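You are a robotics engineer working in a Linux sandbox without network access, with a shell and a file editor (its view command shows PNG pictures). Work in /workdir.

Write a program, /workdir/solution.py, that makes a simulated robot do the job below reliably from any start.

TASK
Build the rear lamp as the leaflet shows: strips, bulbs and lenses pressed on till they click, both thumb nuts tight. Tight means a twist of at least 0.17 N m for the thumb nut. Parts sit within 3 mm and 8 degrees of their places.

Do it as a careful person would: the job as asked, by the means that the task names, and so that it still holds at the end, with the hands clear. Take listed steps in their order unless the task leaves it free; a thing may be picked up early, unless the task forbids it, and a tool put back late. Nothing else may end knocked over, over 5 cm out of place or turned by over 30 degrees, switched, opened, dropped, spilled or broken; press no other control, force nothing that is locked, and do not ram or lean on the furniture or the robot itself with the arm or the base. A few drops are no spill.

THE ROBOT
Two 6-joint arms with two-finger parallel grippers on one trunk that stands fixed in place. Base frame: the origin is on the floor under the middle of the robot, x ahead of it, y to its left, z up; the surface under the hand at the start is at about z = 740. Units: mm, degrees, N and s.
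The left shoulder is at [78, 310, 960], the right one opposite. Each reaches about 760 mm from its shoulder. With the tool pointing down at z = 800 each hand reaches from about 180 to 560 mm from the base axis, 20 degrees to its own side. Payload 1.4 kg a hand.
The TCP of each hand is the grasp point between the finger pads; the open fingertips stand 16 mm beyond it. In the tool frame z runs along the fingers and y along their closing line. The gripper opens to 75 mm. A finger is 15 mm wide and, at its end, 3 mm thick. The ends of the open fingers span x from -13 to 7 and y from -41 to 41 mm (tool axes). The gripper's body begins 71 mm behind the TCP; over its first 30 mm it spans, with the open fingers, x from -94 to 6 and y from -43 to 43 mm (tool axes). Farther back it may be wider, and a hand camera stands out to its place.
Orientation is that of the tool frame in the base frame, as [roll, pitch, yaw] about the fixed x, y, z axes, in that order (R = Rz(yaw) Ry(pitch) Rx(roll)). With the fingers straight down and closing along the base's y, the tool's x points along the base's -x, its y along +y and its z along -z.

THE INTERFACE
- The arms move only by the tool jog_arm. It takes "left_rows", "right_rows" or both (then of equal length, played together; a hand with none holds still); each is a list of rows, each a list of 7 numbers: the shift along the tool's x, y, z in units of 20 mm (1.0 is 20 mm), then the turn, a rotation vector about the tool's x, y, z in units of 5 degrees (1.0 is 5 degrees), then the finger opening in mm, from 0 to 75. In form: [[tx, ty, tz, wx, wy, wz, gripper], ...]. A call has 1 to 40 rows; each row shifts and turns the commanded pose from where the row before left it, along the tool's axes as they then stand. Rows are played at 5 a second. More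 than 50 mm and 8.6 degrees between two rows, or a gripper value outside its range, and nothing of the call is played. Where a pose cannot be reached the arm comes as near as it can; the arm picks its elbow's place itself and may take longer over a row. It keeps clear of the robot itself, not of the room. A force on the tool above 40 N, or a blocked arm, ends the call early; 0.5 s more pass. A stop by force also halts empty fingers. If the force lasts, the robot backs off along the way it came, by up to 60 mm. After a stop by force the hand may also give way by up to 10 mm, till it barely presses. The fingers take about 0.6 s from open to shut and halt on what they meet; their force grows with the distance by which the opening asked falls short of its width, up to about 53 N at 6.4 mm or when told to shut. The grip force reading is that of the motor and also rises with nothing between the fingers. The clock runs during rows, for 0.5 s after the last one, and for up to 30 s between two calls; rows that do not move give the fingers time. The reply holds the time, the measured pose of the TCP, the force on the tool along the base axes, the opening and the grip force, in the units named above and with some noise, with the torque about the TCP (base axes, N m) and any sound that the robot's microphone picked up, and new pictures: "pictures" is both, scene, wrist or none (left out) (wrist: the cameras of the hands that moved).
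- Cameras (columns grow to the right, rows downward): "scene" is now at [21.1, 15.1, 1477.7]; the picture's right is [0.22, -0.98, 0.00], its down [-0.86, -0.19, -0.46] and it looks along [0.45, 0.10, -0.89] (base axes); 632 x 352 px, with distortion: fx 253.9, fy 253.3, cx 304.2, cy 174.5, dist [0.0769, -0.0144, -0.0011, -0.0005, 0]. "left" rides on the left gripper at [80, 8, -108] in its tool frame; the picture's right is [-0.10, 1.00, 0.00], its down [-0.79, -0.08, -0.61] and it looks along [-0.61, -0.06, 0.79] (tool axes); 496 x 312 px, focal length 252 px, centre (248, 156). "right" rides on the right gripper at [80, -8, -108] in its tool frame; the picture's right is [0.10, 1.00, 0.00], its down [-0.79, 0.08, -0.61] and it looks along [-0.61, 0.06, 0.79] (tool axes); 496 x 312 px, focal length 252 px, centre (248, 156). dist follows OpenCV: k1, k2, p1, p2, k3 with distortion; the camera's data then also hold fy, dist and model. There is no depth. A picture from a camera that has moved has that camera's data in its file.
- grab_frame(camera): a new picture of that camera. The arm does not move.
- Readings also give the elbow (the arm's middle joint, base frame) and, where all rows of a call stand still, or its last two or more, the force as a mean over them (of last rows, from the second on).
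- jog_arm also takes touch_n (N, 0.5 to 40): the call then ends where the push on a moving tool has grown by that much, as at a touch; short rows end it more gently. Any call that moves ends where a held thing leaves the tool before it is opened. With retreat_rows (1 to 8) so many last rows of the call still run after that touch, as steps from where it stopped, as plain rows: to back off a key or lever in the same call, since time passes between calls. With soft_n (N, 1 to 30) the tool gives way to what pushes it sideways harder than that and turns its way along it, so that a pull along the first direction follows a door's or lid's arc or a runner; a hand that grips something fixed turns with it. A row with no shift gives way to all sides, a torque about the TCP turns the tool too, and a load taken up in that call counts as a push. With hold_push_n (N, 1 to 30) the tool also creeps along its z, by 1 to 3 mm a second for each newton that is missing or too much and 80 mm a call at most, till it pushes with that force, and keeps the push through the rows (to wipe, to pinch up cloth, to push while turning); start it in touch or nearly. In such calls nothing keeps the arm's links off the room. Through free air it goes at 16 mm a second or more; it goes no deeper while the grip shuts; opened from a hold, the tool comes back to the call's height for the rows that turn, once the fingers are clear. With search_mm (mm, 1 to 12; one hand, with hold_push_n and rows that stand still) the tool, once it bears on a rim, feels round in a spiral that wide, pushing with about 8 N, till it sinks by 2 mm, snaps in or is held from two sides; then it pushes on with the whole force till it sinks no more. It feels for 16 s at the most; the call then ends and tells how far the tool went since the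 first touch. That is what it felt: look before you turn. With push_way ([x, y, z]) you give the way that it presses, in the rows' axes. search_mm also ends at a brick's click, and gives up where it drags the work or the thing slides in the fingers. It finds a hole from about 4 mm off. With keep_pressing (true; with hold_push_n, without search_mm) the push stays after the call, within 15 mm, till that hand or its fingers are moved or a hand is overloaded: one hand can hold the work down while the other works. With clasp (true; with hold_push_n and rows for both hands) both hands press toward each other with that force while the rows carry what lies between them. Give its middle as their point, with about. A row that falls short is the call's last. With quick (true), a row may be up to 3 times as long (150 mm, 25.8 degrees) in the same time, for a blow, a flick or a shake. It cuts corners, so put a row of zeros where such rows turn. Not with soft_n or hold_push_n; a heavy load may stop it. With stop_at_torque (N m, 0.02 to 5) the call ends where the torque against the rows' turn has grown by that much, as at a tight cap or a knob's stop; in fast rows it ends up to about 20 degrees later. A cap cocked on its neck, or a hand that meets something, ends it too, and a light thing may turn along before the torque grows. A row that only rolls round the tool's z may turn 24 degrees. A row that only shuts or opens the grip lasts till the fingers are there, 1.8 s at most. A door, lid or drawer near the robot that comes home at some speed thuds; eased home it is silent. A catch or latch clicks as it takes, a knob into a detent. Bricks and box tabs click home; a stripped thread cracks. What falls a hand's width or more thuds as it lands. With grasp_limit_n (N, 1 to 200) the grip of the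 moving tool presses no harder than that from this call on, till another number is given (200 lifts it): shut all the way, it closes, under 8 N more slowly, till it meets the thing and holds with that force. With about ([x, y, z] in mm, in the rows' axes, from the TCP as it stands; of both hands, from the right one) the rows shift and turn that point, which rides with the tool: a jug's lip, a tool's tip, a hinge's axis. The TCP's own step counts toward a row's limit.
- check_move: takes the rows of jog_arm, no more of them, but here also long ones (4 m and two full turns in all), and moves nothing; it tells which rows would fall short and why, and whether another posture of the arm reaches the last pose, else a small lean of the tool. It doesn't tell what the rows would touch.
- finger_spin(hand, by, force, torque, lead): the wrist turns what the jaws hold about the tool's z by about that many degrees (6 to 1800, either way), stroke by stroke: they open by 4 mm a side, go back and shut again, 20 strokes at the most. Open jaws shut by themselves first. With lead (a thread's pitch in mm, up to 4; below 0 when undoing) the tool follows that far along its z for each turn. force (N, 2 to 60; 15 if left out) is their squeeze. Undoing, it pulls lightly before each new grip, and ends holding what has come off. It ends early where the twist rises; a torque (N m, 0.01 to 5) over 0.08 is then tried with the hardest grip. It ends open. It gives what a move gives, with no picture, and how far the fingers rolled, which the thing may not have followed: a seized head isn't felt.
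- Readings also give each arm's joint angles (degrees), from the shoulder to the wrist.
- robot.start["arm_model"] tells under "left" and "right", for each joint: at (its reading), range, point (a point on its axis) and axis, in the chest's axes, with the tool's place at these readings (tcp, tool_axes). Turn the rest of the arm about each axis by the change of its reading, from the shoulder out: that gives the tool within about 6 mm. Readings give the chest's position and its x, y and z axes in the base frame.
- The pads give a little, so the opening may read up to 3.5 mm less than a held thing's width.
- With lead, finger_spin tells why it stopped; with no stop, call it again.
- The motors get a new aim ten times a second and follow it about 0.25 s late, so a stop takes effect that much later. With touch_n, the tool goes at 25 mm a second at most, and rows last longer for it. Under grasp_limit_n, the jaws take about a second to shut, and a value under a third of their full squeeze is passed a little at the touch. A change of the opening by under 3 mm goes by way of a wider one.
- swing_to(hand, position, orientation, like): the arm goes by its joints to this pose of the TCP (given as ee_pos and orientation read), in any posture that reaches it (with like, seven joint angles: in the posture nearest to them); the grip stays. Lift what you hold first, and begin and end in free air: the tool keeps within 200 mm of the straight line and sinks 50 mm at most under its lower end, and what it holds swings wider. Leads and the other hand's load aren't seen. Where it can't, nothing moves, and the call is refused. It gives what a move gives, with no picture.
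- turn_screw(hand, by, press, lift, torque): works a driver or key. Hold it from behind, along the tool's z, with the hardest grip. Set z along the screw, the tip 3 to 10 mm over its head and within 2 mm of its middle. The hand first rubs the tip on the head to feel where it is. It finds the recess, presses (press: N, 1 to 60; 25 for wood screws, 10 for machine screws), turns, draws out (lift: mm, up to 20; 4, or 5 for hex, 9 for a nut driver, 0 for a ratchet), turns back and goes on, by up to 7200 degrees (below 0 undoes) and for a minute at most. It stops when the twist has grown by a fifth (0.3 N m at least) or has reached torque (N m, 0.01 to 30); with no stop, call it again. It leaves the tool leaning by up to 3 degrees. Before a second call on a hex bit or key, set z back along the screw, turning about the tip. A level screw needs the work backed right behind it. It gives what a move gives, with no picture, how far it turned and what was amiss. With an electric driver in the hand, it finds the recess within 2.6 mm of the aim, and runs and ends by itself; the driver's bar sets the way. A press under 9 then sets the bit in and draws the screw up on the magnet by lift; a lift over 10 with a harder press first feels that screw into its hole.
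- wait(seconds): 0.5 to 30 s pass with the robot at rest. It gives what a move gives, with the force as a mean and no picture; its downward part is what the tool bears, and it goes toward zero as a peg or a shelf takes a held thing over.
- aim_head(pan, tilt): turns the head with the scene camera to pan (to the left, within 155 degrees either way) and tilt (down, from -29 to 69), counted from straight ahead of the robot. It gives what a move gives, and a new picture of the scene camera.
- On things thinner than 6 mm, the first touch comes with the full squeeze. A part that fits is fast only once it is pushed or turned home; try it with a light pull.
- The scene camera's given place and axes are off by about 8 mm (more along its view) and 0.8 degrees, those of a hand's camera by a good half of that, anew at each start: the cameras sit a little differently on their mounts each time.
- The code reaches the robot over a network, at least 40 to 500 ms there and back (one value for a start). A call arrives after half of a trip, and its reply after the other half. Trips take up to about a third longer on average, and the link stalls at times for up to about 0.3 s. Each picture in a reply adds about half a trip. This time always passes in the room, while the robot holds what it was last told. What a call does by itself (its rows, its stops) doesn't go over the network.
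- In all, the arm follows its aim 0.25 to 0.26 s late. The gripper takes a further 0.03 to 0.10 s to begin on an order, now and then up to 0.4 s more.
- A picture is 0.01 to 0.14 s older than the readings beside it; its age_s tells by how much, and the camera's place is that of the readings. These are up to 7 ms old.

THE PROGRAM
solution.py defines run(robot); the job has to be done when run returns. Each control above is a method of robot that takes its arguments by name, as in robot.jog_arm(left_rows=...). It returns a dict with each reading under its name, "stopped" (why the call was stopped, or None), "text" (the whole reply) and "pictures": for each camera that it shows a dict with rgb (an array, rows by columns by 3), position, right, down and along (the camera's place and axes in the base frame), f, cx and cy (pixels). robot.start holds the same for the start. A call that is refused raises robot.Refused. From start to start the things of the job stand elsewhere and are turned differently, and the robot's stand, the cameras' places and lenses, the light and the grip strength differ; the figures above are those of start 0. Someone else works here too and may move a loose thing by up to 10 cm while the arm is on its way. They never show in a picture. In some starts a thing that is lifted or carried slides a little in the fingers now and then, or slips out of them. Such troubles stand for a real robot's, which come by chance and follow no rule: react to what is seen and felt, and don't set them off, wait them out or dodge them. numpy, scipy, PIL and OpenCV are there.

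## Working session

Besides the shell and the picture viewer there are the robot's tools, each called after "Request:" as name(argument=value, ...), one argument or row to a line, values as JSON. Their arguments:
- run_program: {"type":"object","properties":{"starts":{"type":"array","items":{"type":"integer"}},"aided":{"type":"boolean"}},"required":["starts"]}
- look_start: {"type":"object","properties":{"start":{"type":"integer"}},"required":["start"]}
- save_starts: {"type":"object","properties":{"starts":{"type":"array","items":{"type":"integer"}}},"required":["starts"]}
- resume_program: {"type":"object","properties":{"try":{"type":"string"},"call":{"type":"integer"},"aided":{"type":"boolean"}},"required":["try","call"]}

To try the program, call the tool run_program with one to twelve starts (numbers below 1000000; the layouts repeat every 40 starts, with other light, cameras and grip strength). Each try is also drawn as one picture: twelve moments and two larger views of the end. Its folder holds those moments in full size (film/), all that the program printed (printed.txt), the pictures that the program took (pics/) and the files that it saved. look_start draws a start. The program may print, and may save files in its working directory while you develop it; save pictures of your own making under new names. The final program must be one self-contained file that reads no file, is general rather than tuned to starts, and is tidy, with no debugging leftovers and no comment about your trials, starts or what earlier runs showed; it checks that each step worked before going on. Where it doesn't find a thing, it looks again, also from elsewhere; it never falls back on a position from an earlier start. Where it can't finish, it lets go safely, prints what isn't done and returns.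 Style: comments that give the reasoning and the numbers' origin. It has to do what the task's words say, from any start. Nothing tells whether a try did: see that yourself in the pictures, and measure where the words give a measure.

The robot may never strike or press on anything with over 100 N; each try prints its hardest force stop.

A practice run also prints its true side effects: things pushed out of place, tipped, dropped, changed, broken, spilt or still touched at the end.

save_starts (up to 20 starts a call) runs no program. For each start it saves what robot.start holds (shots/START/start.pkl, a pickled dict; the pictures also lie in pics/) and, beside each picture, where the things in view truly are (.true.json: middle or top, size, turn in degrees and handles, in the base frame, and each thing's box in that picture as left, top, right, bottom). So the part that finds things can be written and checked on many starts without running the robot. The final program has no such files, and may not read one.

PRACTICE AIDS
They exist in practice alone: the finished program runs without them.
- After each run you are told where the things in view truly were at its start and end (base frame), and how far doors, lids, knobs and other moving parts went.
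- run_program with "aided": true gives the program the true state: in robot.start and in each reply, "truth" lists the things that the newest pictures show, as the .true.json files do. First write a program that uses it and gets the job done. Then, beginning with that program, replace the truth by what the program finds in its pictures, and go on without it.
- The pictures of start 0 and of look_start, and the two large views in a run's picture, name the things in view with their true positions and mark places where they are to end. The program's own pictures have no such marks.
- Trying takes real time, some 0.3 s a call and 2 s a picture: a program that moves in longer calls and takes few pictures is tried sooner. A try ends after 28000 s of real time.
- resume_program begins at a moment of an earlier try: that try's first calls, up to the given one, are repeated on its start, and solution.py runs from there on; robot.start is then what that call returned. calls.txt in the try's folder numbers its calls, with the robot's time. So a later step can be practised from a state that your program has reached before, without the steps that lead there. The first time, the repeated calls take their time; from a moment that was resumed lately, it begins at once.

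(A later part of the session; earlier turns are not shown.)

```bash
cd /workdir; cat src/00_head* src/10_geometry* src/20_shapes* src/25_parts*
```

```text
"""Builds the rear lamp: strips, reflector cups, bulbs, lenses, bezel, thumb nuts.

Lengths are in mm, angles in degrees, forces in N; a pose is a 4 x 4 matrix.
"""
import cv2
import numpy as np


# ---------------------------------------------------------------- geometry

UP = np.array([0., 0., 1.])
DOWN = np.diag([-1., 1., -1.])      # tool axes with the fingers straight down
norm = np.linalg.norm


def rot(vector):
    return cv2.Rodrigues(np.radians(np.asarray(vector, float)))[0]


def pose(point=(0, 0, 0), turn=(0, 0, 0)):
    T = np.eye(4)
    T[:3, :3] = turn if np.ndim(turn) == 2 else rot(turn)
    T[:3, 3] = point
    return T


def inv(T):
    return pose(-T[:3, 3] @ T[:3, :3], T[:3, :3].T)


def put(T, points):
    return np.asarray(points, float) @ T[:3, :3].T + T[:3, 3]


def step(x):
    return pose(x[:3], x[3:6])


def gap(A, B):
    """The step (shift, rotation vector) that leads from pose A to pose B, in A's axes."""
    D = inv(A) @ B
    w = np.array([D[2, 1] - D[1, 2], D[0, 2] - D[2, 0], D[1, 0] - D[0, 1]]) / 2
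    angle = np.degrees(np.arctan2(norm(w), (np.trace(D) - 2) / 2))
    return np.concatenate([D[:3, 3], w * angle / max(norm(w), 1e-12)])


def spin(yaw):
    return pose(turn=(0, 0, yaw))


def shifted(T, by):
    return pose(by) @ T


def raised(T, by):
    return shifted(T, (0, 0, by))


def heading(vector):
    return np.degrees(np.arctan2(vector[1], vector[0]))


def along(yaw):
    return np.array([np.cos(np.radians(yaw)), np.sin(np.radians(yaw)), 0.])


def wrap(angle, period=360):
    return (angle + period / 2) % period - period / 2


def lean(T):
    """Angle between a pose's z axis and the vertical."""
    return np.degrees(np.arccos(np.clip(T[2, 2], -1, 1)))


def apart(A, B):
    return norm(A[:2, 3] - B[:2, 3])


def tool_pose(point, yaw=0, tilt=0):
    """Fingers down, closing line level; tilt swings the fingertips forward, towards yaw."""
    return pose(point, rot((0, 0, yaw)) @ rot((0, -tilt, 0)) @ DOWN)


def slopes(function, size, h=0.01):
    """Jacobian of a function of a vector, at zero."""
    f0 = function(np.zeros(size))
    return np.stack([(function(h * e) - f0) / h for e in np.eye(size)], -1)


# ---------------------------------------------------------------- kinematics
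# Axes, link lengths and ranges are those of robot.start["arm_model"]. sign is +1 for the
# left arm and -1 for the right. The joints: turret, shoulder, elbow, wrist pitch, yaw, roll.

JOINT_LOW = np.array([-148., -88., 2., -88., 2., -118.])
JOINT_HIGH = np.array([173., 118., 175., 88., 178., 118.])
UPPER_ARM, FOREARM, FOREARM_BEND = 264., np.hypot(245, 60), np.degrees(np.arctan2(60, 245))
WRIST_LINK = 74.
WRIST_IN_TOOL = np.array([-44., 0., -166.3])


def shoulder(sign):
    return np.array([60., 300. * sign, 960.])


def chain(sign, q):
    """Poses of shoulder, elbow, wrist pitch joint, wrist centre and tool."""
    frames = [pose(shoulder(sign), (0, 0, -sign * q[0])) @ pose((20, 0, 0), (0, q[1], 0))]
    for link in (pose((0, 0, UPPER_ARM), (0, q[2] - 90, 0)),
                 pose((245, 0, 60), (0, q[3] - 90, 0)),
                 pose((0, 0, -WRIST_LINK), rot((sign * (q[4] - 90), 0, 0)) @ rot((0, 0, sign * q[5]))),
                 pose(WRIST_IN_TOOL, DOWN)):
        frames.append(frames[-1] @ link)
    return frames


def forward(sign, q):
    return chain(sign, q)[-1]


def joints(sign, T):
    """Joint angles for a tool pose; beyond reach the elbow comes out past its range."""
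    wrist = put(T, WRIST_IN_TOOL) - shoulder(sign)
    turret = heading(wrist)
    Q = rot((0, 0, -turret)) @ T[:3, :3] @ DOWN
    pitch = np.arctan2(Q[0, 2], Q[2, 2])
    r = norm(wrist[:2]) + WRIST_LINK * np.sin(pitch) - 20
    z = wrist[2] + WRIST_LINK * np.cos(pitch)
    d = np.hypot(r, z)
    at_shoulder, at_elbow = np.degrees(np.arccos(np.clip(
        [(UPPER_ARM ** 2 + d * d - FOREARM ** 2) / (2 * UPPER_ARM * d),
         (UPPER_ARM ** 2 + FOREARM ** 2 - d * d) / (2 * UPPER_ARM * FOREARM)], -1, 1)))
    upper = 90 - heading((r, z)) - at_shoulder
    elbow = 180 + FOREARM_BEND - at_elbow
    return np.array([-sign * turret, upper, elbow, wrap(np.degrees(pitch) - upper - elbow + 180),
                     90 - sign * np.degrees(np.arcsin(np.clip(Q[1, 2], -1, 1))),
                     sign * heading((Q[1, 1], Q[1, 0]))])


def joint_room(q):
    """Degrees left to the nearest joint limit; the elbow also has to stay bent by 10."""
    return min((q - JOINT_LOW).min(), (JOINT_HIGH - q).min(), q[2] - FOREARM_BEND - 10)


# ---------------------------------------------------------------- shapes
# All sizes were measured in pictures of the hand cameras. A part's origin is the middle
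# of its underside.

# Which way the colour changes from outside an edge to inside it (red, green, blue).
ANY, REDDER = (0, 0, 0), (.77, -.45, -.45)
LIGHTER, DARKER = (.58, .58, .58), (-.58, -.58, -.58)


def circle(r, z, count=16, at=(0, 0), start=0., stop=360.):
    a = np.radians(start + (np.arange(count) + .5) * (stop - start) / count)
    return np.c_[at[0] + r * np.cos(a), at[1] + r * np.sin(a), np.full(count, float(z))]


def grid(xs, ys, zs):
    return np.array(np.meshgrid(xs, ys, zs), float).reshape(3, -1).T


def solid(bottom, top, half=(0, 0), radius=0., at=(0, 0), bore=-1e3):
    """An upright block with rounded corners: a box, a cylinder or, with a bore, a ring."""
    return [*at, (bottom + top) / 2, *half, (top - bottom) / 2, radius, bore]


class Shape:
    """What a camera sees of a thing.

    An edge is a row of: point, the normals of the two faces that meet there, the change
    of colour across it, whether it also shows while both faces are in view (then the
    second one counts as inside), and how far it can be trusted.
    """

    def __init__(self):
        self.edges = np.zeros((0, 14))
        self.lumps = []     # convex point sets; they hide what lies behind them
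        self.drums = []     # (radius, bottom, top) about the z axis: hide the thing's own edges
        self.probes = []    # (points, {tint: weight}): colours expected in and around it
        self.solids = []    # what the arms must keep clear of, see solid()

    def add(self, points, first, second, change, crease=False, trust=1.):
        columns = [np.broadcast_to(c, (len(points), 3)) for c in (points, first, second, change)]
        flags = np.broadcast_to((crease, trust), (len(points), 2))
        self.edges = np.vstack([self.edges, np.c_[(*columns, flags)]])

    def turned(self, profile, change, at=(0, 0), count=32, creases=(), sides=()):
        """A body of revolution; the profile's (radius, z) run with the material on the left."""
        profile = np.array(profile, float)
        d = np.diff(profile, axis=0)
        normals = np.c_[d[:, 1], -d[:, 0]] / norm(d, axis=1)[:, None]
        for i in range(1, len(profile) - 1):
            first, second = (circle(*n, count) for n in normals[i - 1:i + 1])
            self.add(circle(*profile[i], count, at), first, second, change, i in creases)
        for i in sides:     # a round wall shows its outline on one of many lines
            facets = circle(*normals[i], 72)
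            lines = max(2, round(norm(d[i]) / 4))
            for share in (np.arange(lines) + .5) / lines:
                self.add(circle(*(profile[i] + share * d[i]), 72, at, 2.5, 362.5),
                         facets, np.roll(facets, -1, 0), change)

    def boxed(self, half, profile, change, at=(0, 0), spacing=4., trim=2.):
        """A rectangular body; the profile's (offset from the rectangle, z) run upwards."""
        profile = np.array(profile, float)
        d = np.diff(profile, axis=0)
        normals = np.c_[d[:, 1], -d[:, 0]] / norm(d, axis=1)[:, None]
        for side in range(4):
            out, run = along(90 * side), along(90 * side + 90)
            length = half[1 - side % 2] - trim
            row = np.linspace(-length, length, int(2 * length / spacing) + 2)[:, None] * run
            for i in range(1, len(profile) - 1):
                middle = out * (half[side % 2] + profile[i, 0]) + (*at, profile[i, 1])
                first, second = (out * n[0] + UP * n[1] for n in normals[i - 1:i + 1])
                self.add(middle + row, first, second, change)

    def keep(self, test):
        self.edges = self.edges[test(*self.edges[:, :3].T)]

    def visible(self, eye):
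        """The edges that make an outline as seen from this point."""
        edges = self.edges
        ray = eye - edges[:, :3]
        first, second = (ray * edges[:, 3:6]).sum(1), (ray * edges[:, 6:9]).sum(1)
        edges = edges[(first * second < 0) | ((edges[:, 12] > 0) & (first > 0) & (second > 0))]
        for radius, bottom, top in self.drums:
            point, ray = edges[:, :3], eye - edges[:, :3]
            enter, leave = (np.maximum(z - point[:, 2], 0) / ray[:, 2] for z in (bottom, top))
            nearest = -(point[:, :2] * ray[:, :2]).sum(1) / (ray[:, :2] ** 2).sum(1)
            passes = point[:, :2] + np.clip(nearest, enter, leave)[:, None] * ray[:, :2]
            edges = edges[(norm(passes, axis=1) > radius - .3) | (point[:, 2] > top - .1)]
        return edges


TABLE = 740.            # given with the task; the filter absorbs what it is off by
TABLE_HALF = np.array([650., 350.])
# The leaflet leans back from its foot line, its x axis; it is read from the side of -y.
LEAFLET_HALF = np.array([210., 148.5])
LEAFLET_FACE = pose(turn=(60, 0, 0)) @ pose((0, LEAFLET_HALF[1], 0))
DECK = 24.              # top of the housing above the table
SOCKETS = [(u, 18) for u in (-111, -37, 37, 111)]     # in the housing's frame, TURN to FOG
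FRAMES = [(u, -41) for u in (-100, 100)]
STUDS = [(u, 18) for u in (-175, 175)]
RACK = [(u, 0) for u in (-65.5, -21.8, 21.8, 65.5)]     # the bulb rack's slots, 6 mm above the table
LIGHTS = ["orange", "red", "white", "red"]              # the leaflet's colours, TURN to FOG


def surround(r, bottom, top, margin):
    """Points just outside the outline of an upright cylinder whose x axis faces the camera."""
    return np.vstack([circle(r + margin, top, 8, start=80, stop=280),
                      circle(r + margin, bottom, 8, start=-100, stop=100)])


def drum(r, bottom, top, at=(0, 0)):
    return np.vstack([circle(r, bottom, 16, at), circle(r, top, 16, at)])


def rim(half, z, count=10):
    """Points along a rectangle."""
    return np.vstack([grid(np.linspace(-half[0], half[0], count), (-half[1], half[1]), [z]),
                      grid((-half[0], half[0]), np.linspace(-half[1], half[1], count // 2), [z])])


def bulb_shape(colour):
    shape = Shape()
    shape.turned([(0, 16.9), (8.5, 16.9), (8.5, 30.3), (5.6, 33.5), (0, 33.5)],
                 ANY if colour == "white" else REDDER, count=24, sides=[1, 2])
    shape.lumps = [drum(9, 2, 34)]
    shape.solids = [solid(0, 34, radius=9)]
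    shape.probes = [(np.vstack([circle(5.5, z, 6) for z in (20, 26, 31)]), {colour: 1}),
                    (surround(9, 12, 33, 4), {colour: -1})]
    return shape


def bladed_shape(colour):
    """A bulb with its grey collar and flat blade, which show well against the dark housing only."""
    shape = bulb_shape(colour)
    shape.turned([(0, 9.6), (8.8, 9.6), (8.8, 16), (8.8, 17)], ANY, sides=[1])
    shape.boxed((7.9, 2.35), [(-1, .35), (0, .35), (0, 9)], LIGHTER, spacing=1.5, trim=.8)
    for x, y in grid((-1, 1), (-1, 1), [0])[:, :2]:
        shape.add(grid([7.9 * x], [2.35 * y], np.arange(1, 9, 1.5)), (x, 0, 0), (0, y, 0), LIGHTER)
    shape.drums = [(8.8, 9.6, 10.6)]
    return shape


def lens_shape(colour):
    shape = Shape()
    shape.turned([(0, 0), (28.7, 0), (28.7, 3.2), (26, 3.2), (26, 36.6), (21.7, 40), (0, 40)],
                 ANY if colour == "white" else REDDER, count=48, sides=[3])
    shape.drums = [(25.8, 0, 36.6)]
    shape.lumps = [np.vstack([circle(29, 0), circle(27, 39)])]
    shape.solids = [solid(0, 40, radius=26), solid(0, 3.2, radius=28.7)]
    shape.probes = [(np.vstack([circle(21, 38, 12), circle(10, 38, 4), circle(22, 8, 8)]), {colour: 1}),
                    (surround(27, 0, 39, 6), {colour: -1})]
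    return shape


def cup_shape():
    shape = Shape()
    shape.turned([(0, 0), (21.7, 0), (21.5, 15), (0, 15)], ANY, count=40)
    shape.edges[:40, 13] = .3       # its side mirrors the table
    shape.add(circle(12.4, 4.3, 32), -circle(1, 0, 32), circle(-.3, .95, 32), ANY, True)
    shape.lumps = [drum(21.5, 0, 15)]
    shape.solids = [solid(0, 15, radius=21.5, bore=19), solid(0, 9, radius=21.5, bore=13)]
    shape.probes = [(np.vstack([circle(19.5, 14, 14), circle(16, 8, 10, start=70, stop=290)]),
                     {"table": -.6, "white": .4}),
                    (surround(21.5, -3, 15, 6), {"table": .6, "white": -.4})]
    return shape


def nut_shape():
    shape = Shape()
    shape.turned([(0, 4.9), (11.2, 4.9), (11.2, 15), (0, 15)], DARKER, count=24, sides=[1])
    shape.add(circle(2.8, 15, 12), -circle(1, 0, 12), UP, LIGHTER, True)
    shape.lumps = [drum(11.5, 0, 15)]
    shape.solids = [solid(0, 15, radius=11.5)]
    shape.probes = [(np.vstack([circle(8, 14, 8), circle(8, 8, 8)]), {"dark": 1}),
                    (surround(11.5, 4, 15, 4), {"dark": -1})]
    return shape


def strip_shape():
    shape = Shape()
    shape.boxed((45, 12), [(0, .8), (0, 13.2), (-1, 13.2)], ANY)
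    shape.edges[:, 12] = 1      # its sides mirror what is around, so the top stands out from them
    shape.boxed((45, 12), [(-1, .8), (0, .8), (0, 13.2)], REDDER)
    for x, y in grid((-1, 1), (-1, 1), [0])[:, :2]:
        shape.add(grid([45 * x], [12 * y], (4, 7, 10)), (x, 0, 0), (0, y, 0), REDDER)
    shape.lumps = [grid((-45, 45), (-12, 12), (0, 13))]
    shape.solids = [solid(0, 14, (45, 12))]
    shape.probes = [(rim((41, 8), 7), {"red": 1}), (rim((55, 22), 7), {"red": -1})]
    return shape


def bezel_shape():
    shape = Shape()
    rings = [(u, 0) for u, _ in SOCKETS]
    for at in rings:
        shape.turned([(0, 0), (32, 0), (32, 8.6), (0, 8.6)], ANY, at, 40)
    shape.keep(lambda x, y, z: abs(y) > 17)
    for radius, count, at in [(27.2, 40, at) for at in rings] + [(3.55, 10, (u, 0)) for u, _ in STUDS]:
        shape.add(circle(radius, 8.6, count, at), -circle(1, 0, count), UP, ANY, True)
    for side in (-1, 1):    # the webs
        row = grid([-170, -162, -154, -146, -76, -72, -2, 2, 72, 76, 146, 154, 162, 170], [14 * side], [0])
        shape.add(row, -UP, (0, side, 0), ANY)
        shape.add(row + 8.6 * UP, (0, side, 0), UP, ANY)
    webs = [((u, 0), (10, 14)) for u in (-74, 0, 74)] + [((u, 0), (25, 14)) for u in (-163, 163)]
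    shape.lumps = [grid((u - a, u + a), (-b, b), (0, 9)) for (u, _), (a, b) in webs] + [
        np.vstack([circle(r, z, 3, at, start, start + 65) for r in (27, 32) for z in (0, 9)])
        for at in rings for start in range(0, 360, 45)]
    shape.solids = [solid(0, 9, radius=32, at=at, bore=27) for at in rings] + [
        solid(0, 9, half, at=at) for at, half in webs]
    full = [circle(29.6, 7, 8, at) for at in rings] + [grid((-165, -150, -74, 0, 74, 150, 165), (-7, 7), [7])]
    clear = [circle(14, 4, 4, at) for at in rings] + [
        grid((-165, -74, 0, 74, 165), (-30, 30), [4]), grid((-200, 200), (-5, 5), [4])]
    shape.probes = [(np.vstack(full), {"grey": 1}), (np.vstack(clear), {"grey": -1})]
    return shape


def housing_shape():
    shape = Shape()
    shape.boxed((194.4, 61), [(-9, DECK - 22), (0, DECK - 22), (0, DECK - 2.3), (-2.3, DECK), (-9, DECK)],
                DARKER, spacing=7, trim=8)
    shape.edges[:, 13] = .1     # the rounded, glossy sides give a poor outline
    for u, v in SOCKETS:
        shape.turned([(0, DECK), (11.8, DECK), (11.8, DECK + 9.6), (0, DECK + 9.6)], LIGHTER, (u, v))
        shape.edges[-64:-32, 13] = .3
        for side in (-1, 1):    # the slot
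            shape.add(grid(u + np.linspace(-6, 6, 6), [v + 2.7 * side], [DECK + 8.5]),
                      (0, -side, 0), UP, LIGHTER, True)
    top = DECK + 4.5
    for at in FRAMES:           # only their top edges are sharp
        shape.boxed((48.7, 15.75), [(0, DECK), (0, top), (-1, top)], LIGHTER, at)
        shape.boxed((46.1, 13.15), [(1, top), (0, top), (0, DECK)], LIGHTER, at)
    shape.lumps = [grid((-195, 195), (-62, 62), (0, DECK))]
    shape.solids = [solid(0, DECK, (195, 62))] + [solid(0, DECK + 10, radius=12, at=at) for at in SOCKETS] + [
        solid(0, top, (49, 16), at=at) for at in FRAMES] + [solid(0, 49, radius=3, at=at) for at in STUDS]
    shape.probes = [(rim((186, 54), DECK - 3, 20), {"dark": .8}),
                    (rim((212, 80), DECK / 2, 20), {"dark": -.8}),
                    (np.vstack([circle(7, DECK + 8, 4, at) for at in SOCKETS]), {"white": .2})]
    return shape


def rack_shape():
    shape = Shape()
    shape.boxed((89.5, 19.5), [(-1, 0), (0, 0), (0, 5.3), (-1, 5.3)], ANY, spacing=6)
    for u, _ in RACK:
        shape.turned([(0, 5.3), (11.2, 5.3), (11.2, 15), (0, 15)], ANY, (u, 0), 16)
        for side in (-1, 1):
            shape.add(grid(u + np.linspace(-6, 6, 4), [2.8 * side], [14.5]), (0, -side, 0), UP, LIGHTER, True)
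    shape.solids = [solid(0, 6, (90, 20))] + [solid(0, 16, radius=12, at=at) for at in RACK]
    shape.probes = [(rim((84, 14), 5, 14), {"white": 1}), (rim((101, 31), 2, 14), {"white": -1})]
    return shape


def table_shape():
    shape = Shape()
    shape.boxed(TABLE_HALF, [(-9, -25), (0, -25), (0, 0), (-9, 0)], ANY, spacing=25)
    shape.keep(lambda x, y, z: z > -1)
    # Walls stand a little beyond the table's back and sides.
    shape.solids = [solid(-50, 0, TABLE_HALF), solid(0, 999, (999, 100), at=(0, TABLE_HALF[1] + 140))] + [
        solid(0, 999, (100, 999), at=(side * (TABLE_HALF[0] + 150), 0)) for side in (-1, 1)]
    shape.probes = [(rim(TABLE_HALF - 22, 0, 24), {"table": 1}), (rim(TABLE_HALF + 22, 0, 24), {"table": -1})]
    return shape


def leaflet_shape():
    shape = Shape()
    shape.boxed(LEAFLET_HALF, [(-9, -1), (0, -1), (0, 0), (-9, 0)], LIGHTER, spacing=10)
    shape.edges = shape.edges[shape.edges[:, 2] == 0]
    shape.edges[:, 12] = 1
    shape.edges[:, :3] = put(LEAFLET_FACE, shape.edges[:, :3])
    for columns in (slice(3, 6), slice(6, 9)):
        shape.edges[:, columns] = shape.edges[:, columns] @ LEAFLET_FACE[:3, :3].T
    shape.lumps = [put(LEAFLET_FACE, rim(LEAFLET_HALF + 8, 0))]
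    shape.solids = [solid(0, z + 20, (215, 80 - z * .289), at=(0, 75 + z * .289)) for z in range(0, 260, 20)]
    inside, outside = (put(LEAFLET_FACE, rim(LEAFLET_HALF + d, 0, 16)) for d in (-12, 14))
    shape.probes = [(inside, {"white": 1}), (outside[outside[:, 2] < 150], {"white": -1})]
    return shape


SHAPES = {("table", None): table_shape(), ("leaflet", None): leaflet_shape(),
          ("cup", None): cup_shape(), ("nut", None): nut_shape(), ("strip", None): strip_shape(),
          ("bezel", None): bezel_shape(), ("housing", None): housing_shape(), ("rack", None): rack_shape(),
          **{(kind, colour): make(colour) for colour in LIGHTS
             for kind, make in (("bulb", bulb_shape), ("bladed", bladed_shape), ("lens", lens_shape))}}
ROUND = ("bulb", "lens", "cup", "nut")
# The loose things, large ones first: how many there are, and how well colours and outline
# have to fit. The limits lie between what the things score and what anything else does.
EVIDENT = {("bezel", None): (1, .75, .6), ("strip", None): (2, .75, .5),
           ("lens", "red"): (2, .6, .6), ("lens", "orange"): (1, .6, .6), ("lens", "white"): (1, .5, .52),
           ("cup", None): (4, .5, .55), ("rack", None): (1, .4, .57), ("nut", None): (2, .55, .66),
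           ("bulb", "red"): (2, .55, .88), ("bulb", "orange"): (1, .55, .88), ("bulb", "white"): (1, .65, .7)}

# A finger's outline as the hand camera sees it, in the tool's frame: x, thickness, z.
FINGER = np.array([(6.7, 24.9, -53.3), (6.7, 7.4, -11.9), (6.5, 2.6, 16), (5.9, .1, 15.8),
                   (-4.4, .1, 15.9), (-17.3, .1, 1.5), (-47, 2.1, -31)])


def finger_shape(opening, eye):
    shape = Shape()
    for side in (-1, 1):
        corners = (FINGER + (0, opening / 2, 0)) * (1, side, 1)
        for a, b in zip(corners, corners[1:]):
            count = int(np.clip(norm(b - a) / 3, 2, 12))
            out = side * np.cross(b - a, eye - a)
            sight = np.cross(out, b - a)
            out, sight = out / norm(out), sight / norm(sight)
            shape.add(a + (np.arange(count)[:, None] + .5) / count * (b - a), out + sight, out - sight, DARKER)
        base = grid((-60, 7), (side * opening / 2, side * (opening / 2 + 26)), [-72])
        shape.lumps += [corners[1:], np.vstack([corners[[0, 1, 5, 6]], base])]
    shape.lumps.append(grid((-94, 8), (-78, 78), (-63, -80)))
    return shape


# The plate that the arms stand on hangs over the table's front edge.
PLATE = grid((-150, 148), (-405, 405), (880, 894))


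def arm_lumps(sign, q):
    """Convex bodies around an arm's links, for what it hides."""
    frames = chain(sign, q)
    knots = [shoulder(sign) - 50 * UP] + [f[:3, 3] for f in frames[:4]] + [put(frames[4], (-44, 0, -80))]
    ball = np.vstack([np.eye(3), -np.eye(3), grid((-1, 1), (-1, 1), (-1, 1)) / 1.73]) * 62
    return [np.vstack([a + ball, b + ball]) for a, b in zip(knots, knots[1:])] + [
        put(frames[4], grid((-94, 10), (-65, 65), (-100, 16))),
        put(frames[4], grid((-20, 108), (-25, 25), (-140, -95)))]
```

```bash
cd /workdir; cat src/30_vision* src/40_filter* 
```

```text
# ---------------------------------------------------------------- pictures

def ramp(x, low, high):
    return np.clip((x - low) / (high - low), 0, 1)


def blur(image, sigma):
    return cv2.GaussianBlur(image, (0, 0), sigma)


class View:
    """One picture. free marks the pixels that show something else than the gripper."""

    def __init__(self, picture):
        self.rgb = picture["rgb"].astype(np.float32)
        self.focal = np.array([picture["f"], picture.get("fy", picture["f"])])
        self.centre = np.array([picture["cx"], picture["cy"]]) - .5
        self.distortion = picture.get("dist")
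        axes = np.linalg.svd(np.c_[picture["right"], picture["down"], picture["along"]])
        self.given = pose(picture["position"], axes[0] @ axes[2])
        self.free = np.ones(self.rgb.shape[:2], np.uint8)
        smooth = blur(self.rgb, .8)
        self.slope = [cv2.Scharr(smooth, cv2.CV_32F, *d) / 32 for d in ((1, 0), (0, 1))]
        self.tints = {}

    def pixels(self, points):
        u = points[..., :2] / np.maximum(points[..., 2:], 1.)
        if self.distortion is not None:
            k1, k2, p1, p2, k3 = self.distortion
            x, y = u[..., 0], u[..., 1]
            r = np.minimum(x * x + y * y, 3)
            u = np.stack([x * k + 2 * p1 * x * y + p2 * (r + 2 * x * x),
                          y * k + p1 * (r + 2 * y * y) + 2 * p2 * x * y], -1)
        return u * self.focal + self.centre

    @staticmethod
    def sample(image, pixels):
        """The image's values at an array of pixels; zero outside of it."""
        flat = np.clip(pixels.reshape(-1, 2), -9, 9999).astype(np.float32)
        padded = np.resize(flat, (len(flat) // 1024 + 1, 1024, 2))
        values = cv2.remap(image, padded, None, cv2.INTER_LINEAR)
        return values.reshape(-1, *image.shape[2:])[:len(flat)].reshape(pixels.shape[:-1] + image.shape[2:])

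    def paint(self, mask, lumps, value, grow):
        """Draws convex point sets, given in the camera's frame."""
        for lump in lumps:
            front, back = lump[lump[:, 2] > 10, None], lump[lump[:, 2] <= 10]
            if len(front):      # what lies behind the camera is cut off
                cuts = front + (back - front) * (front[..., 2:] - 10) / (front - back)[..., 2:]
                lump = np.vstack([front[:, 0], cuts.reshape(-1, 3)])
                hull = cv2.convexHull(np.round(self.pixels(lump)).astype(np.int32))
                cv2.fillConvexPoly(mask, hull, value)
                cv2.polylines(mask, [hull], True, value, 2 * grow + 1)

    def find_tints(self, bare, tone):
        """Rates each pixel for each colour class, against the bare table around it.

        bare marks where the table may show; tone is the table's (red, blue) over green, as
        logarithms. Ratios of colours don't change in shadows, and the local table colour
        takes out the camera's colour cast. Returns the tone as found in this picture.
        """
        log = np.log(blur(self.rgb, .8) + 6)
        look = np.dstack([log[..., 0] - log[..., 1], log[..., 2] - log[..., 1], log.mean(2)])
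        for reach in (.1, .06, .04):
            table = bare & (norm(look[..., :2] - tone, axis=2) < reach) & (look[..., 2] > 3.9)
            if table.sum() > 1500:
                tone = np.median(look[table][:, :2], 0)
        level = np.median(look[table][:, 2]) if table.sum() > 1500 else 4.8
        sums = np.dstack([look * table[..., None], table]).astype(np.float32)
        sums = cv2.resize(blur(cv2.resize(sums, None, fx=.25, fy=.25, interpolation=cv2.INTER_AREA), 4),
                          table.shape[::-1]) + 1e-3 * np.array([*tone, level, 1], np.float32)
        red, blue, light = np.moveaxis(look - sums[..., :3] / sums[..., 3:], 2, 0)
        coloured = ramp(red, .2, .45)
        yellow = ramp(-blue / np.maximum(red, .1), .35, .65)
        grey = ramp(blue - .3 * red, .025, .085) * (1 - coloured)
        dark = ramp(-light, .45, .8)
        odd = np.maximum(ramp(np.hypot(red, blue), .03, .09), ramp(abs(light), .12, .35))
        self.tints = {"red": coloured * (1 - yellow), "orange": coloured * yellow,
                      "dark": grey * dark, "white": grey * (1 - dark), "grey": grey, "table": 1 - odd}
        return tone

    def outline(self, shape, M, free):
        """A shape's edges in view at pose M in the camera's frame: edges, pixels, outward normals."""
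        edges = shape.visible(inv(M)[:3, 3])
        points = put(M, edges[:, :3])
        at = self.pixels(points)
        first, second = edges[:, 3:6], edges[:, 6:9]
        tangent = np.cross(first, second)
        facing = ((inv(M)[:3, 3] - edges[:, :3]) * second).sum(1)[:, None] > 0
        outward = np.where(facing, np.cross(second, tangent), np.cross(tangent, first))
        run, out = (self.pixels(points + .1 * d @ M[:3, :3].T) - at for d in (tangent, outward))
        normals = run[:, ::-1] * (1, -1) / (norm(run, axis=1)[:, None] + 1e-12)
        normals *= np.sign((normals * out).sum(1))[:, None]
        seen = (self.sample(free, at) > 0) & (points[:, 2] > 30)
        return edges[seen], at[seen], normals[seen]

    def contrast(self, pixels, normals, change):
        """The strength of an edge of the expected way and colour at these pixels (edge, trial, 2)."""
        gx, gy = (self.sample(s, pixels) for s in self.slope)
        nx, ny = normals[:, 0, None, None], normals[:, 1, None, None]
        across, askew = gx * nx + gy * ny, gx * ny - gy * nx
        known = change.any(1)[:, None]
        strength = np.where(known, -(across * change[:, None]).sum(2), norm(across, axis=2))
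        return strength - .5 * np.where(known, abs((askew * change[:, None]).sum(2)), norm(askew, axis=2))

    def nearest_edges(self, at, normals, change, reach, least):
        """Looks along each normal for an edge of the picture: its distance, and whether there is one."""
        steps = np.arange(-reach, reach + .01, .5)
        strength = self.contrast(at[:, None] + steps[:, None] * normals[:, None], normals, change)
        before, middle, after = strength[:, :-2], strength[:, 1:-1], strength[:, 2:]
        peak = (middle > before) & (middle >= after) & (middle > least * 1.73)
        best = (peak * np.sqrt(abs(middle)) * np.exp(-.5 * (steps[1:-1] / reach) ** 2)).argmax(1)
        pick = np.arange(len(at)), best
        fine = .25 * (before - after)[pick] / np.minimum((before - 2 * middle + after)[pick], -1e-6)
        return steps[1:-1][best] + fine, peak[pick]

    def sweep(self, shape, M, prior, free):
        """Slides a shape's outline over all places that the prior allows.

        Returns the step to the best one, and by how many pixels the outline may still be off.
        """
        edges, at, normals = (a[::len(a) // 120 + 1] for a in self.outline(shape, M, free))
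        if len(edges) < 8:
            return np.zeros(6), 0
        J = slopes(lambda d: self.pixels(put(M @ step(d), edges[:, :3])), 6)
        G = J.mean(0)
        C = G @ prior @ G.T + .3 * np.eye(2)
        gain = prior @ G.T @ np.linalg.inv(C)
        variances, axes = np.linalg.eigh(C)
        trials = grid(*(np.linspace(-4, 4, 1 + 2 * int(min(4 * v ** .5, 22))) for v in variances), [0])[:, :2]
        trials = trials[norm(trials, axis=1) <= 4]
        steps = (trials * variances ** .5) @ axes.T @ gain.T
        strength = self.contrast(at[:, None] + np.einsum("npk,tk->ntp", J, steps), normals, edges[:, 9:12])
        score = np.average(np.sqrt(np.clip(strength, 0, 16)), 0, edges[:, 13]) - .012 * (trials ** 2).sum(1)
        rest = np.einsum("npk,kl,npl->n", J, prior - gain @ G @ prior, J)
        return steps[score.argmax()], np.sqrt(rest.mean() + max(variances[1] / 200, .3))

    def fit(self, shape, M, prior, free, reaches=(3, 2, 2), worth=20, least=1.2, start=np.zeros(6)):
        """Moves a shape from pose M till its outline lies on the picture's edges.

        prior is the covariance of that step. Neighbouring edge points err alike, so all
        together count for no more than worth points of 0.3 px each, and a seventh unknown
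        lets the whole outline swell or shrink, as blur and sharpening make it do.
        Returns the step, its covariance, the share of the outline found, and its length.
        """
        x = np.r_[start, 0.]
        stiffness = np.diag(np.full(7, 1 / .25 ** 2))
        stiffness[:6, :6] = np.linalg.inv(prior)
        for reach in reaches:
            now = M @ step(x)
            edges, at, normals = self.outline(shape, now, free)
            if len(edges) < 8:
                return np.zeros(6), prior, 0., 0
            distance, found = self.nearest_edges(at, normals, edges[:, 9:12], reach, least)
            J = slopes(lambda d: (self.pixels(put(now @ step(d), edges[:, :3])) * normals).sum(1), 6)
            J = np.c_[J, np.ones(len(J))]
            wanted = distance + J[:, :6] @ x[:6]
            trust = edges[:, 13] * min(1, worth / len(J)) / .3 ** 2
            for _ in range(4):
                miss = wanted - J @ x
                weight = found * trust / (1 + (3.5 * miss / reach) ** 2) ** 2
                H = stiffness + J.T @ (J * weight[:, None])
                x = np.linalg.solve(H, J.T @ (weight * wanted))
        share = np.average(found & (abs(wanted - J @ x) < .8), weights=np.sqrt(trust))
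        return x[:6], np.linalg.inv(H)[:6, :6], share, len(J)

    def match(self, shape, camera, places, yaws, free):
        """How well the colours fit a shape standing at each of many places (1 at best).

        Without yaws the shape is round, and its x axis is turned towards the camera.
        """
        if yaws is None:
            yaws = heading((camera[:3, 3] - places).T)
        c, s = np.cos(np.radians(yaws))[:, None], np.sin(np.radians(yaws))[:, None]
        score, shown = 0., 1.
        for points, weights in shape.probes:
            x, y, z = points.T
            world = np.stack([c * x - s * y, s * x + c * y, z + 0 * c], -1) + places[:, None]
            at = self.pixels(put(inv(camera), world))
            seen = self.sample(free, at) > 0
            value = self.sample(sum(w * self.tints[t] for t, w in weights.items()), at)
            score = score + (value * seen).sum(1) / np.maximum(seen.sum(1), .4 * len(points))
            shown = np.minimum(shown, seen.mean(1))
        return score * (shown > .15)


# ---------------------------------------------------------------- what is where
# The arms' readings are off by degrees, and the cameras sit askew. One Kalman filter holds
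# these errors together with the poses of all things, so that every look at a thing also
# calibrates the arm that looks.

class Filter:
    def __init__(self):
        self.P = np.zeros((0, 0))
        self.owners = []

    def add(self, owner, sigmas):
        """Takes up unknowns; the owner's nudge() gets their corrections."""
        owner.slots = len(self.P) + np.arange(len(sigmas))
        self.owners.append(owner)
        self.P = np.pad(self.P, (0, len(sigmas)))
        self.fade(owner.slots, sigmas)

    def fade(self, slots, sigmas, keep=0.):
        """Forgets what is known about some unknowns, but for the share to keep."""
        keep = np.broadcast_to(keep, len(slots))
        self.P[slots] *= keep[:, None]
        self.P[:, slots] *= keep
        self.P[slots, slots] += np.square(sigmas) * (1 - keep ** 2)

    def loosen(self, slots, covariance):
        self.P[np.ix_(slots, slots)] += covariance

    def turn(self, slots, T):
        """Follows a turn of the frame that the six unknowns of a pose are counted in."""
        R = np.kron(np.eye(2), T[:3, :3])
        self.P[slots] = R.T @ self.P[slots]
        self.P[:, slots] = self.P[:, slots] @ R

    def spread(self, slots, A):
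        return A @ self.P[np.ix_(slots, slots)] @ A.T

    def update(self, slots, A, prior, x, posterior):
        """A fit has narrowed the quantity A @ unknowns from (0, prior) to (x, posterior)."""
        gain = self.P[:, slots] @ A.T @ np.linalg.inv(prior)
        self.P -= gain @ (prior - posterior) @ gain.T
        self.P = (self.P + self.P.T) / 2
        change = gain @ x
        for owner in self.owners:
            owner.nudge(change[owner.slots])


class Thing:
    """T is its pose in the frame of what it is on: a hand, the housing, or (None) the room."""

    def __init__(self, kind, colour, T):
        self.kind, self.colour, self.T = kind, colour, T
        self.shape = SHAPES[kind, colour]
        self.on = None
        self.round = kind in ROUND      # a bulb counts as round till its blade has been seen
        self.belief = 0.                # grows with each picture that shows it

    @property
    def pose(self):
        return self.on.pose @ self.T if self.on else self.T

    def nudge(self, change):
        self.T = self.T @ step(change)

    def __str__(self):
        return f"{self.colour} {self.kind}" if self.colour else self.kind


class Head:
    """The scene camera. The task gives its error as about 8 mm and 0.8 degrees."""
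    SIGMAS = [6, 6, 10, .6, .6, .6]
    RANGE = 1300

    def __init__(self):
        self.name = "scene"
        self.error = np.zeros(6)
        self.tone = np.array([.05, -.17])

    def nudge(self, change):
        self.error += change

    def camera(self, view, change=0.):
        return view.given @ step(self.error + change)


class Hand:
    """An arm's errors and its camera."""
    # Offsets of the joints, of the arm's foot and of the tool, and the play of the joints.
    PLAY = [.05, .08, .08, .2, .25, .3]
    SIGMAS = [1.5, 1.5, 1.5, 4, 2.5, 3.5] + [4, 4, 4] + [.8, .8, .8, .3, .3, .3] + PLAY
    RANGE = 450     # at this distance a bulb is 10 pixels wide

    def __init__(self, name):
        self.name = name
        self.sign = 1 if name == "left" else -1
        self.error = np.zeros(len(self.SIGMAS))
        self.tone = np.array([.05, -.18])
        # The camera's place and axes as the task gives them.
        self.mount = pose((80, 8 * self.sign, -108),
                          rot((0, 0, 5.7 * self.sign)) @ rot((0, -37.6, 0)) @ rot((0, 0, 90)))
        # The joints are off by degrees, yet in the middle of its work the hand is off by
        # a few mm only: there the foot's offset makes up for them.
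        middle = np.array([400, 250 * self.sign, 800])
        q = joints(self.sign, tool_pose(middle))
        self.swing = slopes(lambda d: forward(self.sign, q + d)[:3, 3], 6)

    def nudge(self, change):
        self.error += change

    def true(self, q, change=0.):
        """Where the tool truly is at these joint readings."""
        error = self.error + change
        T = forward(self.sign, q + error[:6] + error[15:]) @ step(error[9:15])
        return shifted(T, error[6:9] - self.swing @ error[:6])

    def aim(self, T):
        """The joint readings at which the tool truly is at T."""
        error = self.error
        T = shifted(T, self.swing @ error[:6] - error[6:9]) @ inv(step(error[9:15]))
        return joints(self.sign, T) - error[:6] - error[15:]

    def camera(self, view, change=0.):
        return self.true(view.joints, change) @ self.mount

    def find_mount(self, views):
        """Finds the camera's place on the gripper from the fingers' outline at several openings."""
        M = inv(self.mount)
        shapes = [finger_shape(view.opening, self.mount[:3, 3]) for view in views]
        whole = np.pad(np.ones(np.subtract(views[0].free.shape, 4), np.uint8), 2)
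        for reaches in ((30, 20, 12, 8), (8, 5, 3), (3, 2, 2)):
            spread, shares = np.diag(np.square([4.5, 4.5, 4.5, .4, .4, .4])), []
            M[:3, :3] = self.mount[:3, :3].T if reaches[0] > 3 else M[:3, :3]
            for view, shape in zip(views, shapes):
                x, after, share, _ = view.fit(shape, M, spread, whole, reaches, 30, 6)
                M, spread = M @ step(x), after if reaches[0] < 30 else spread
                shares.append(share)
        return inv(M), min(shares)
```

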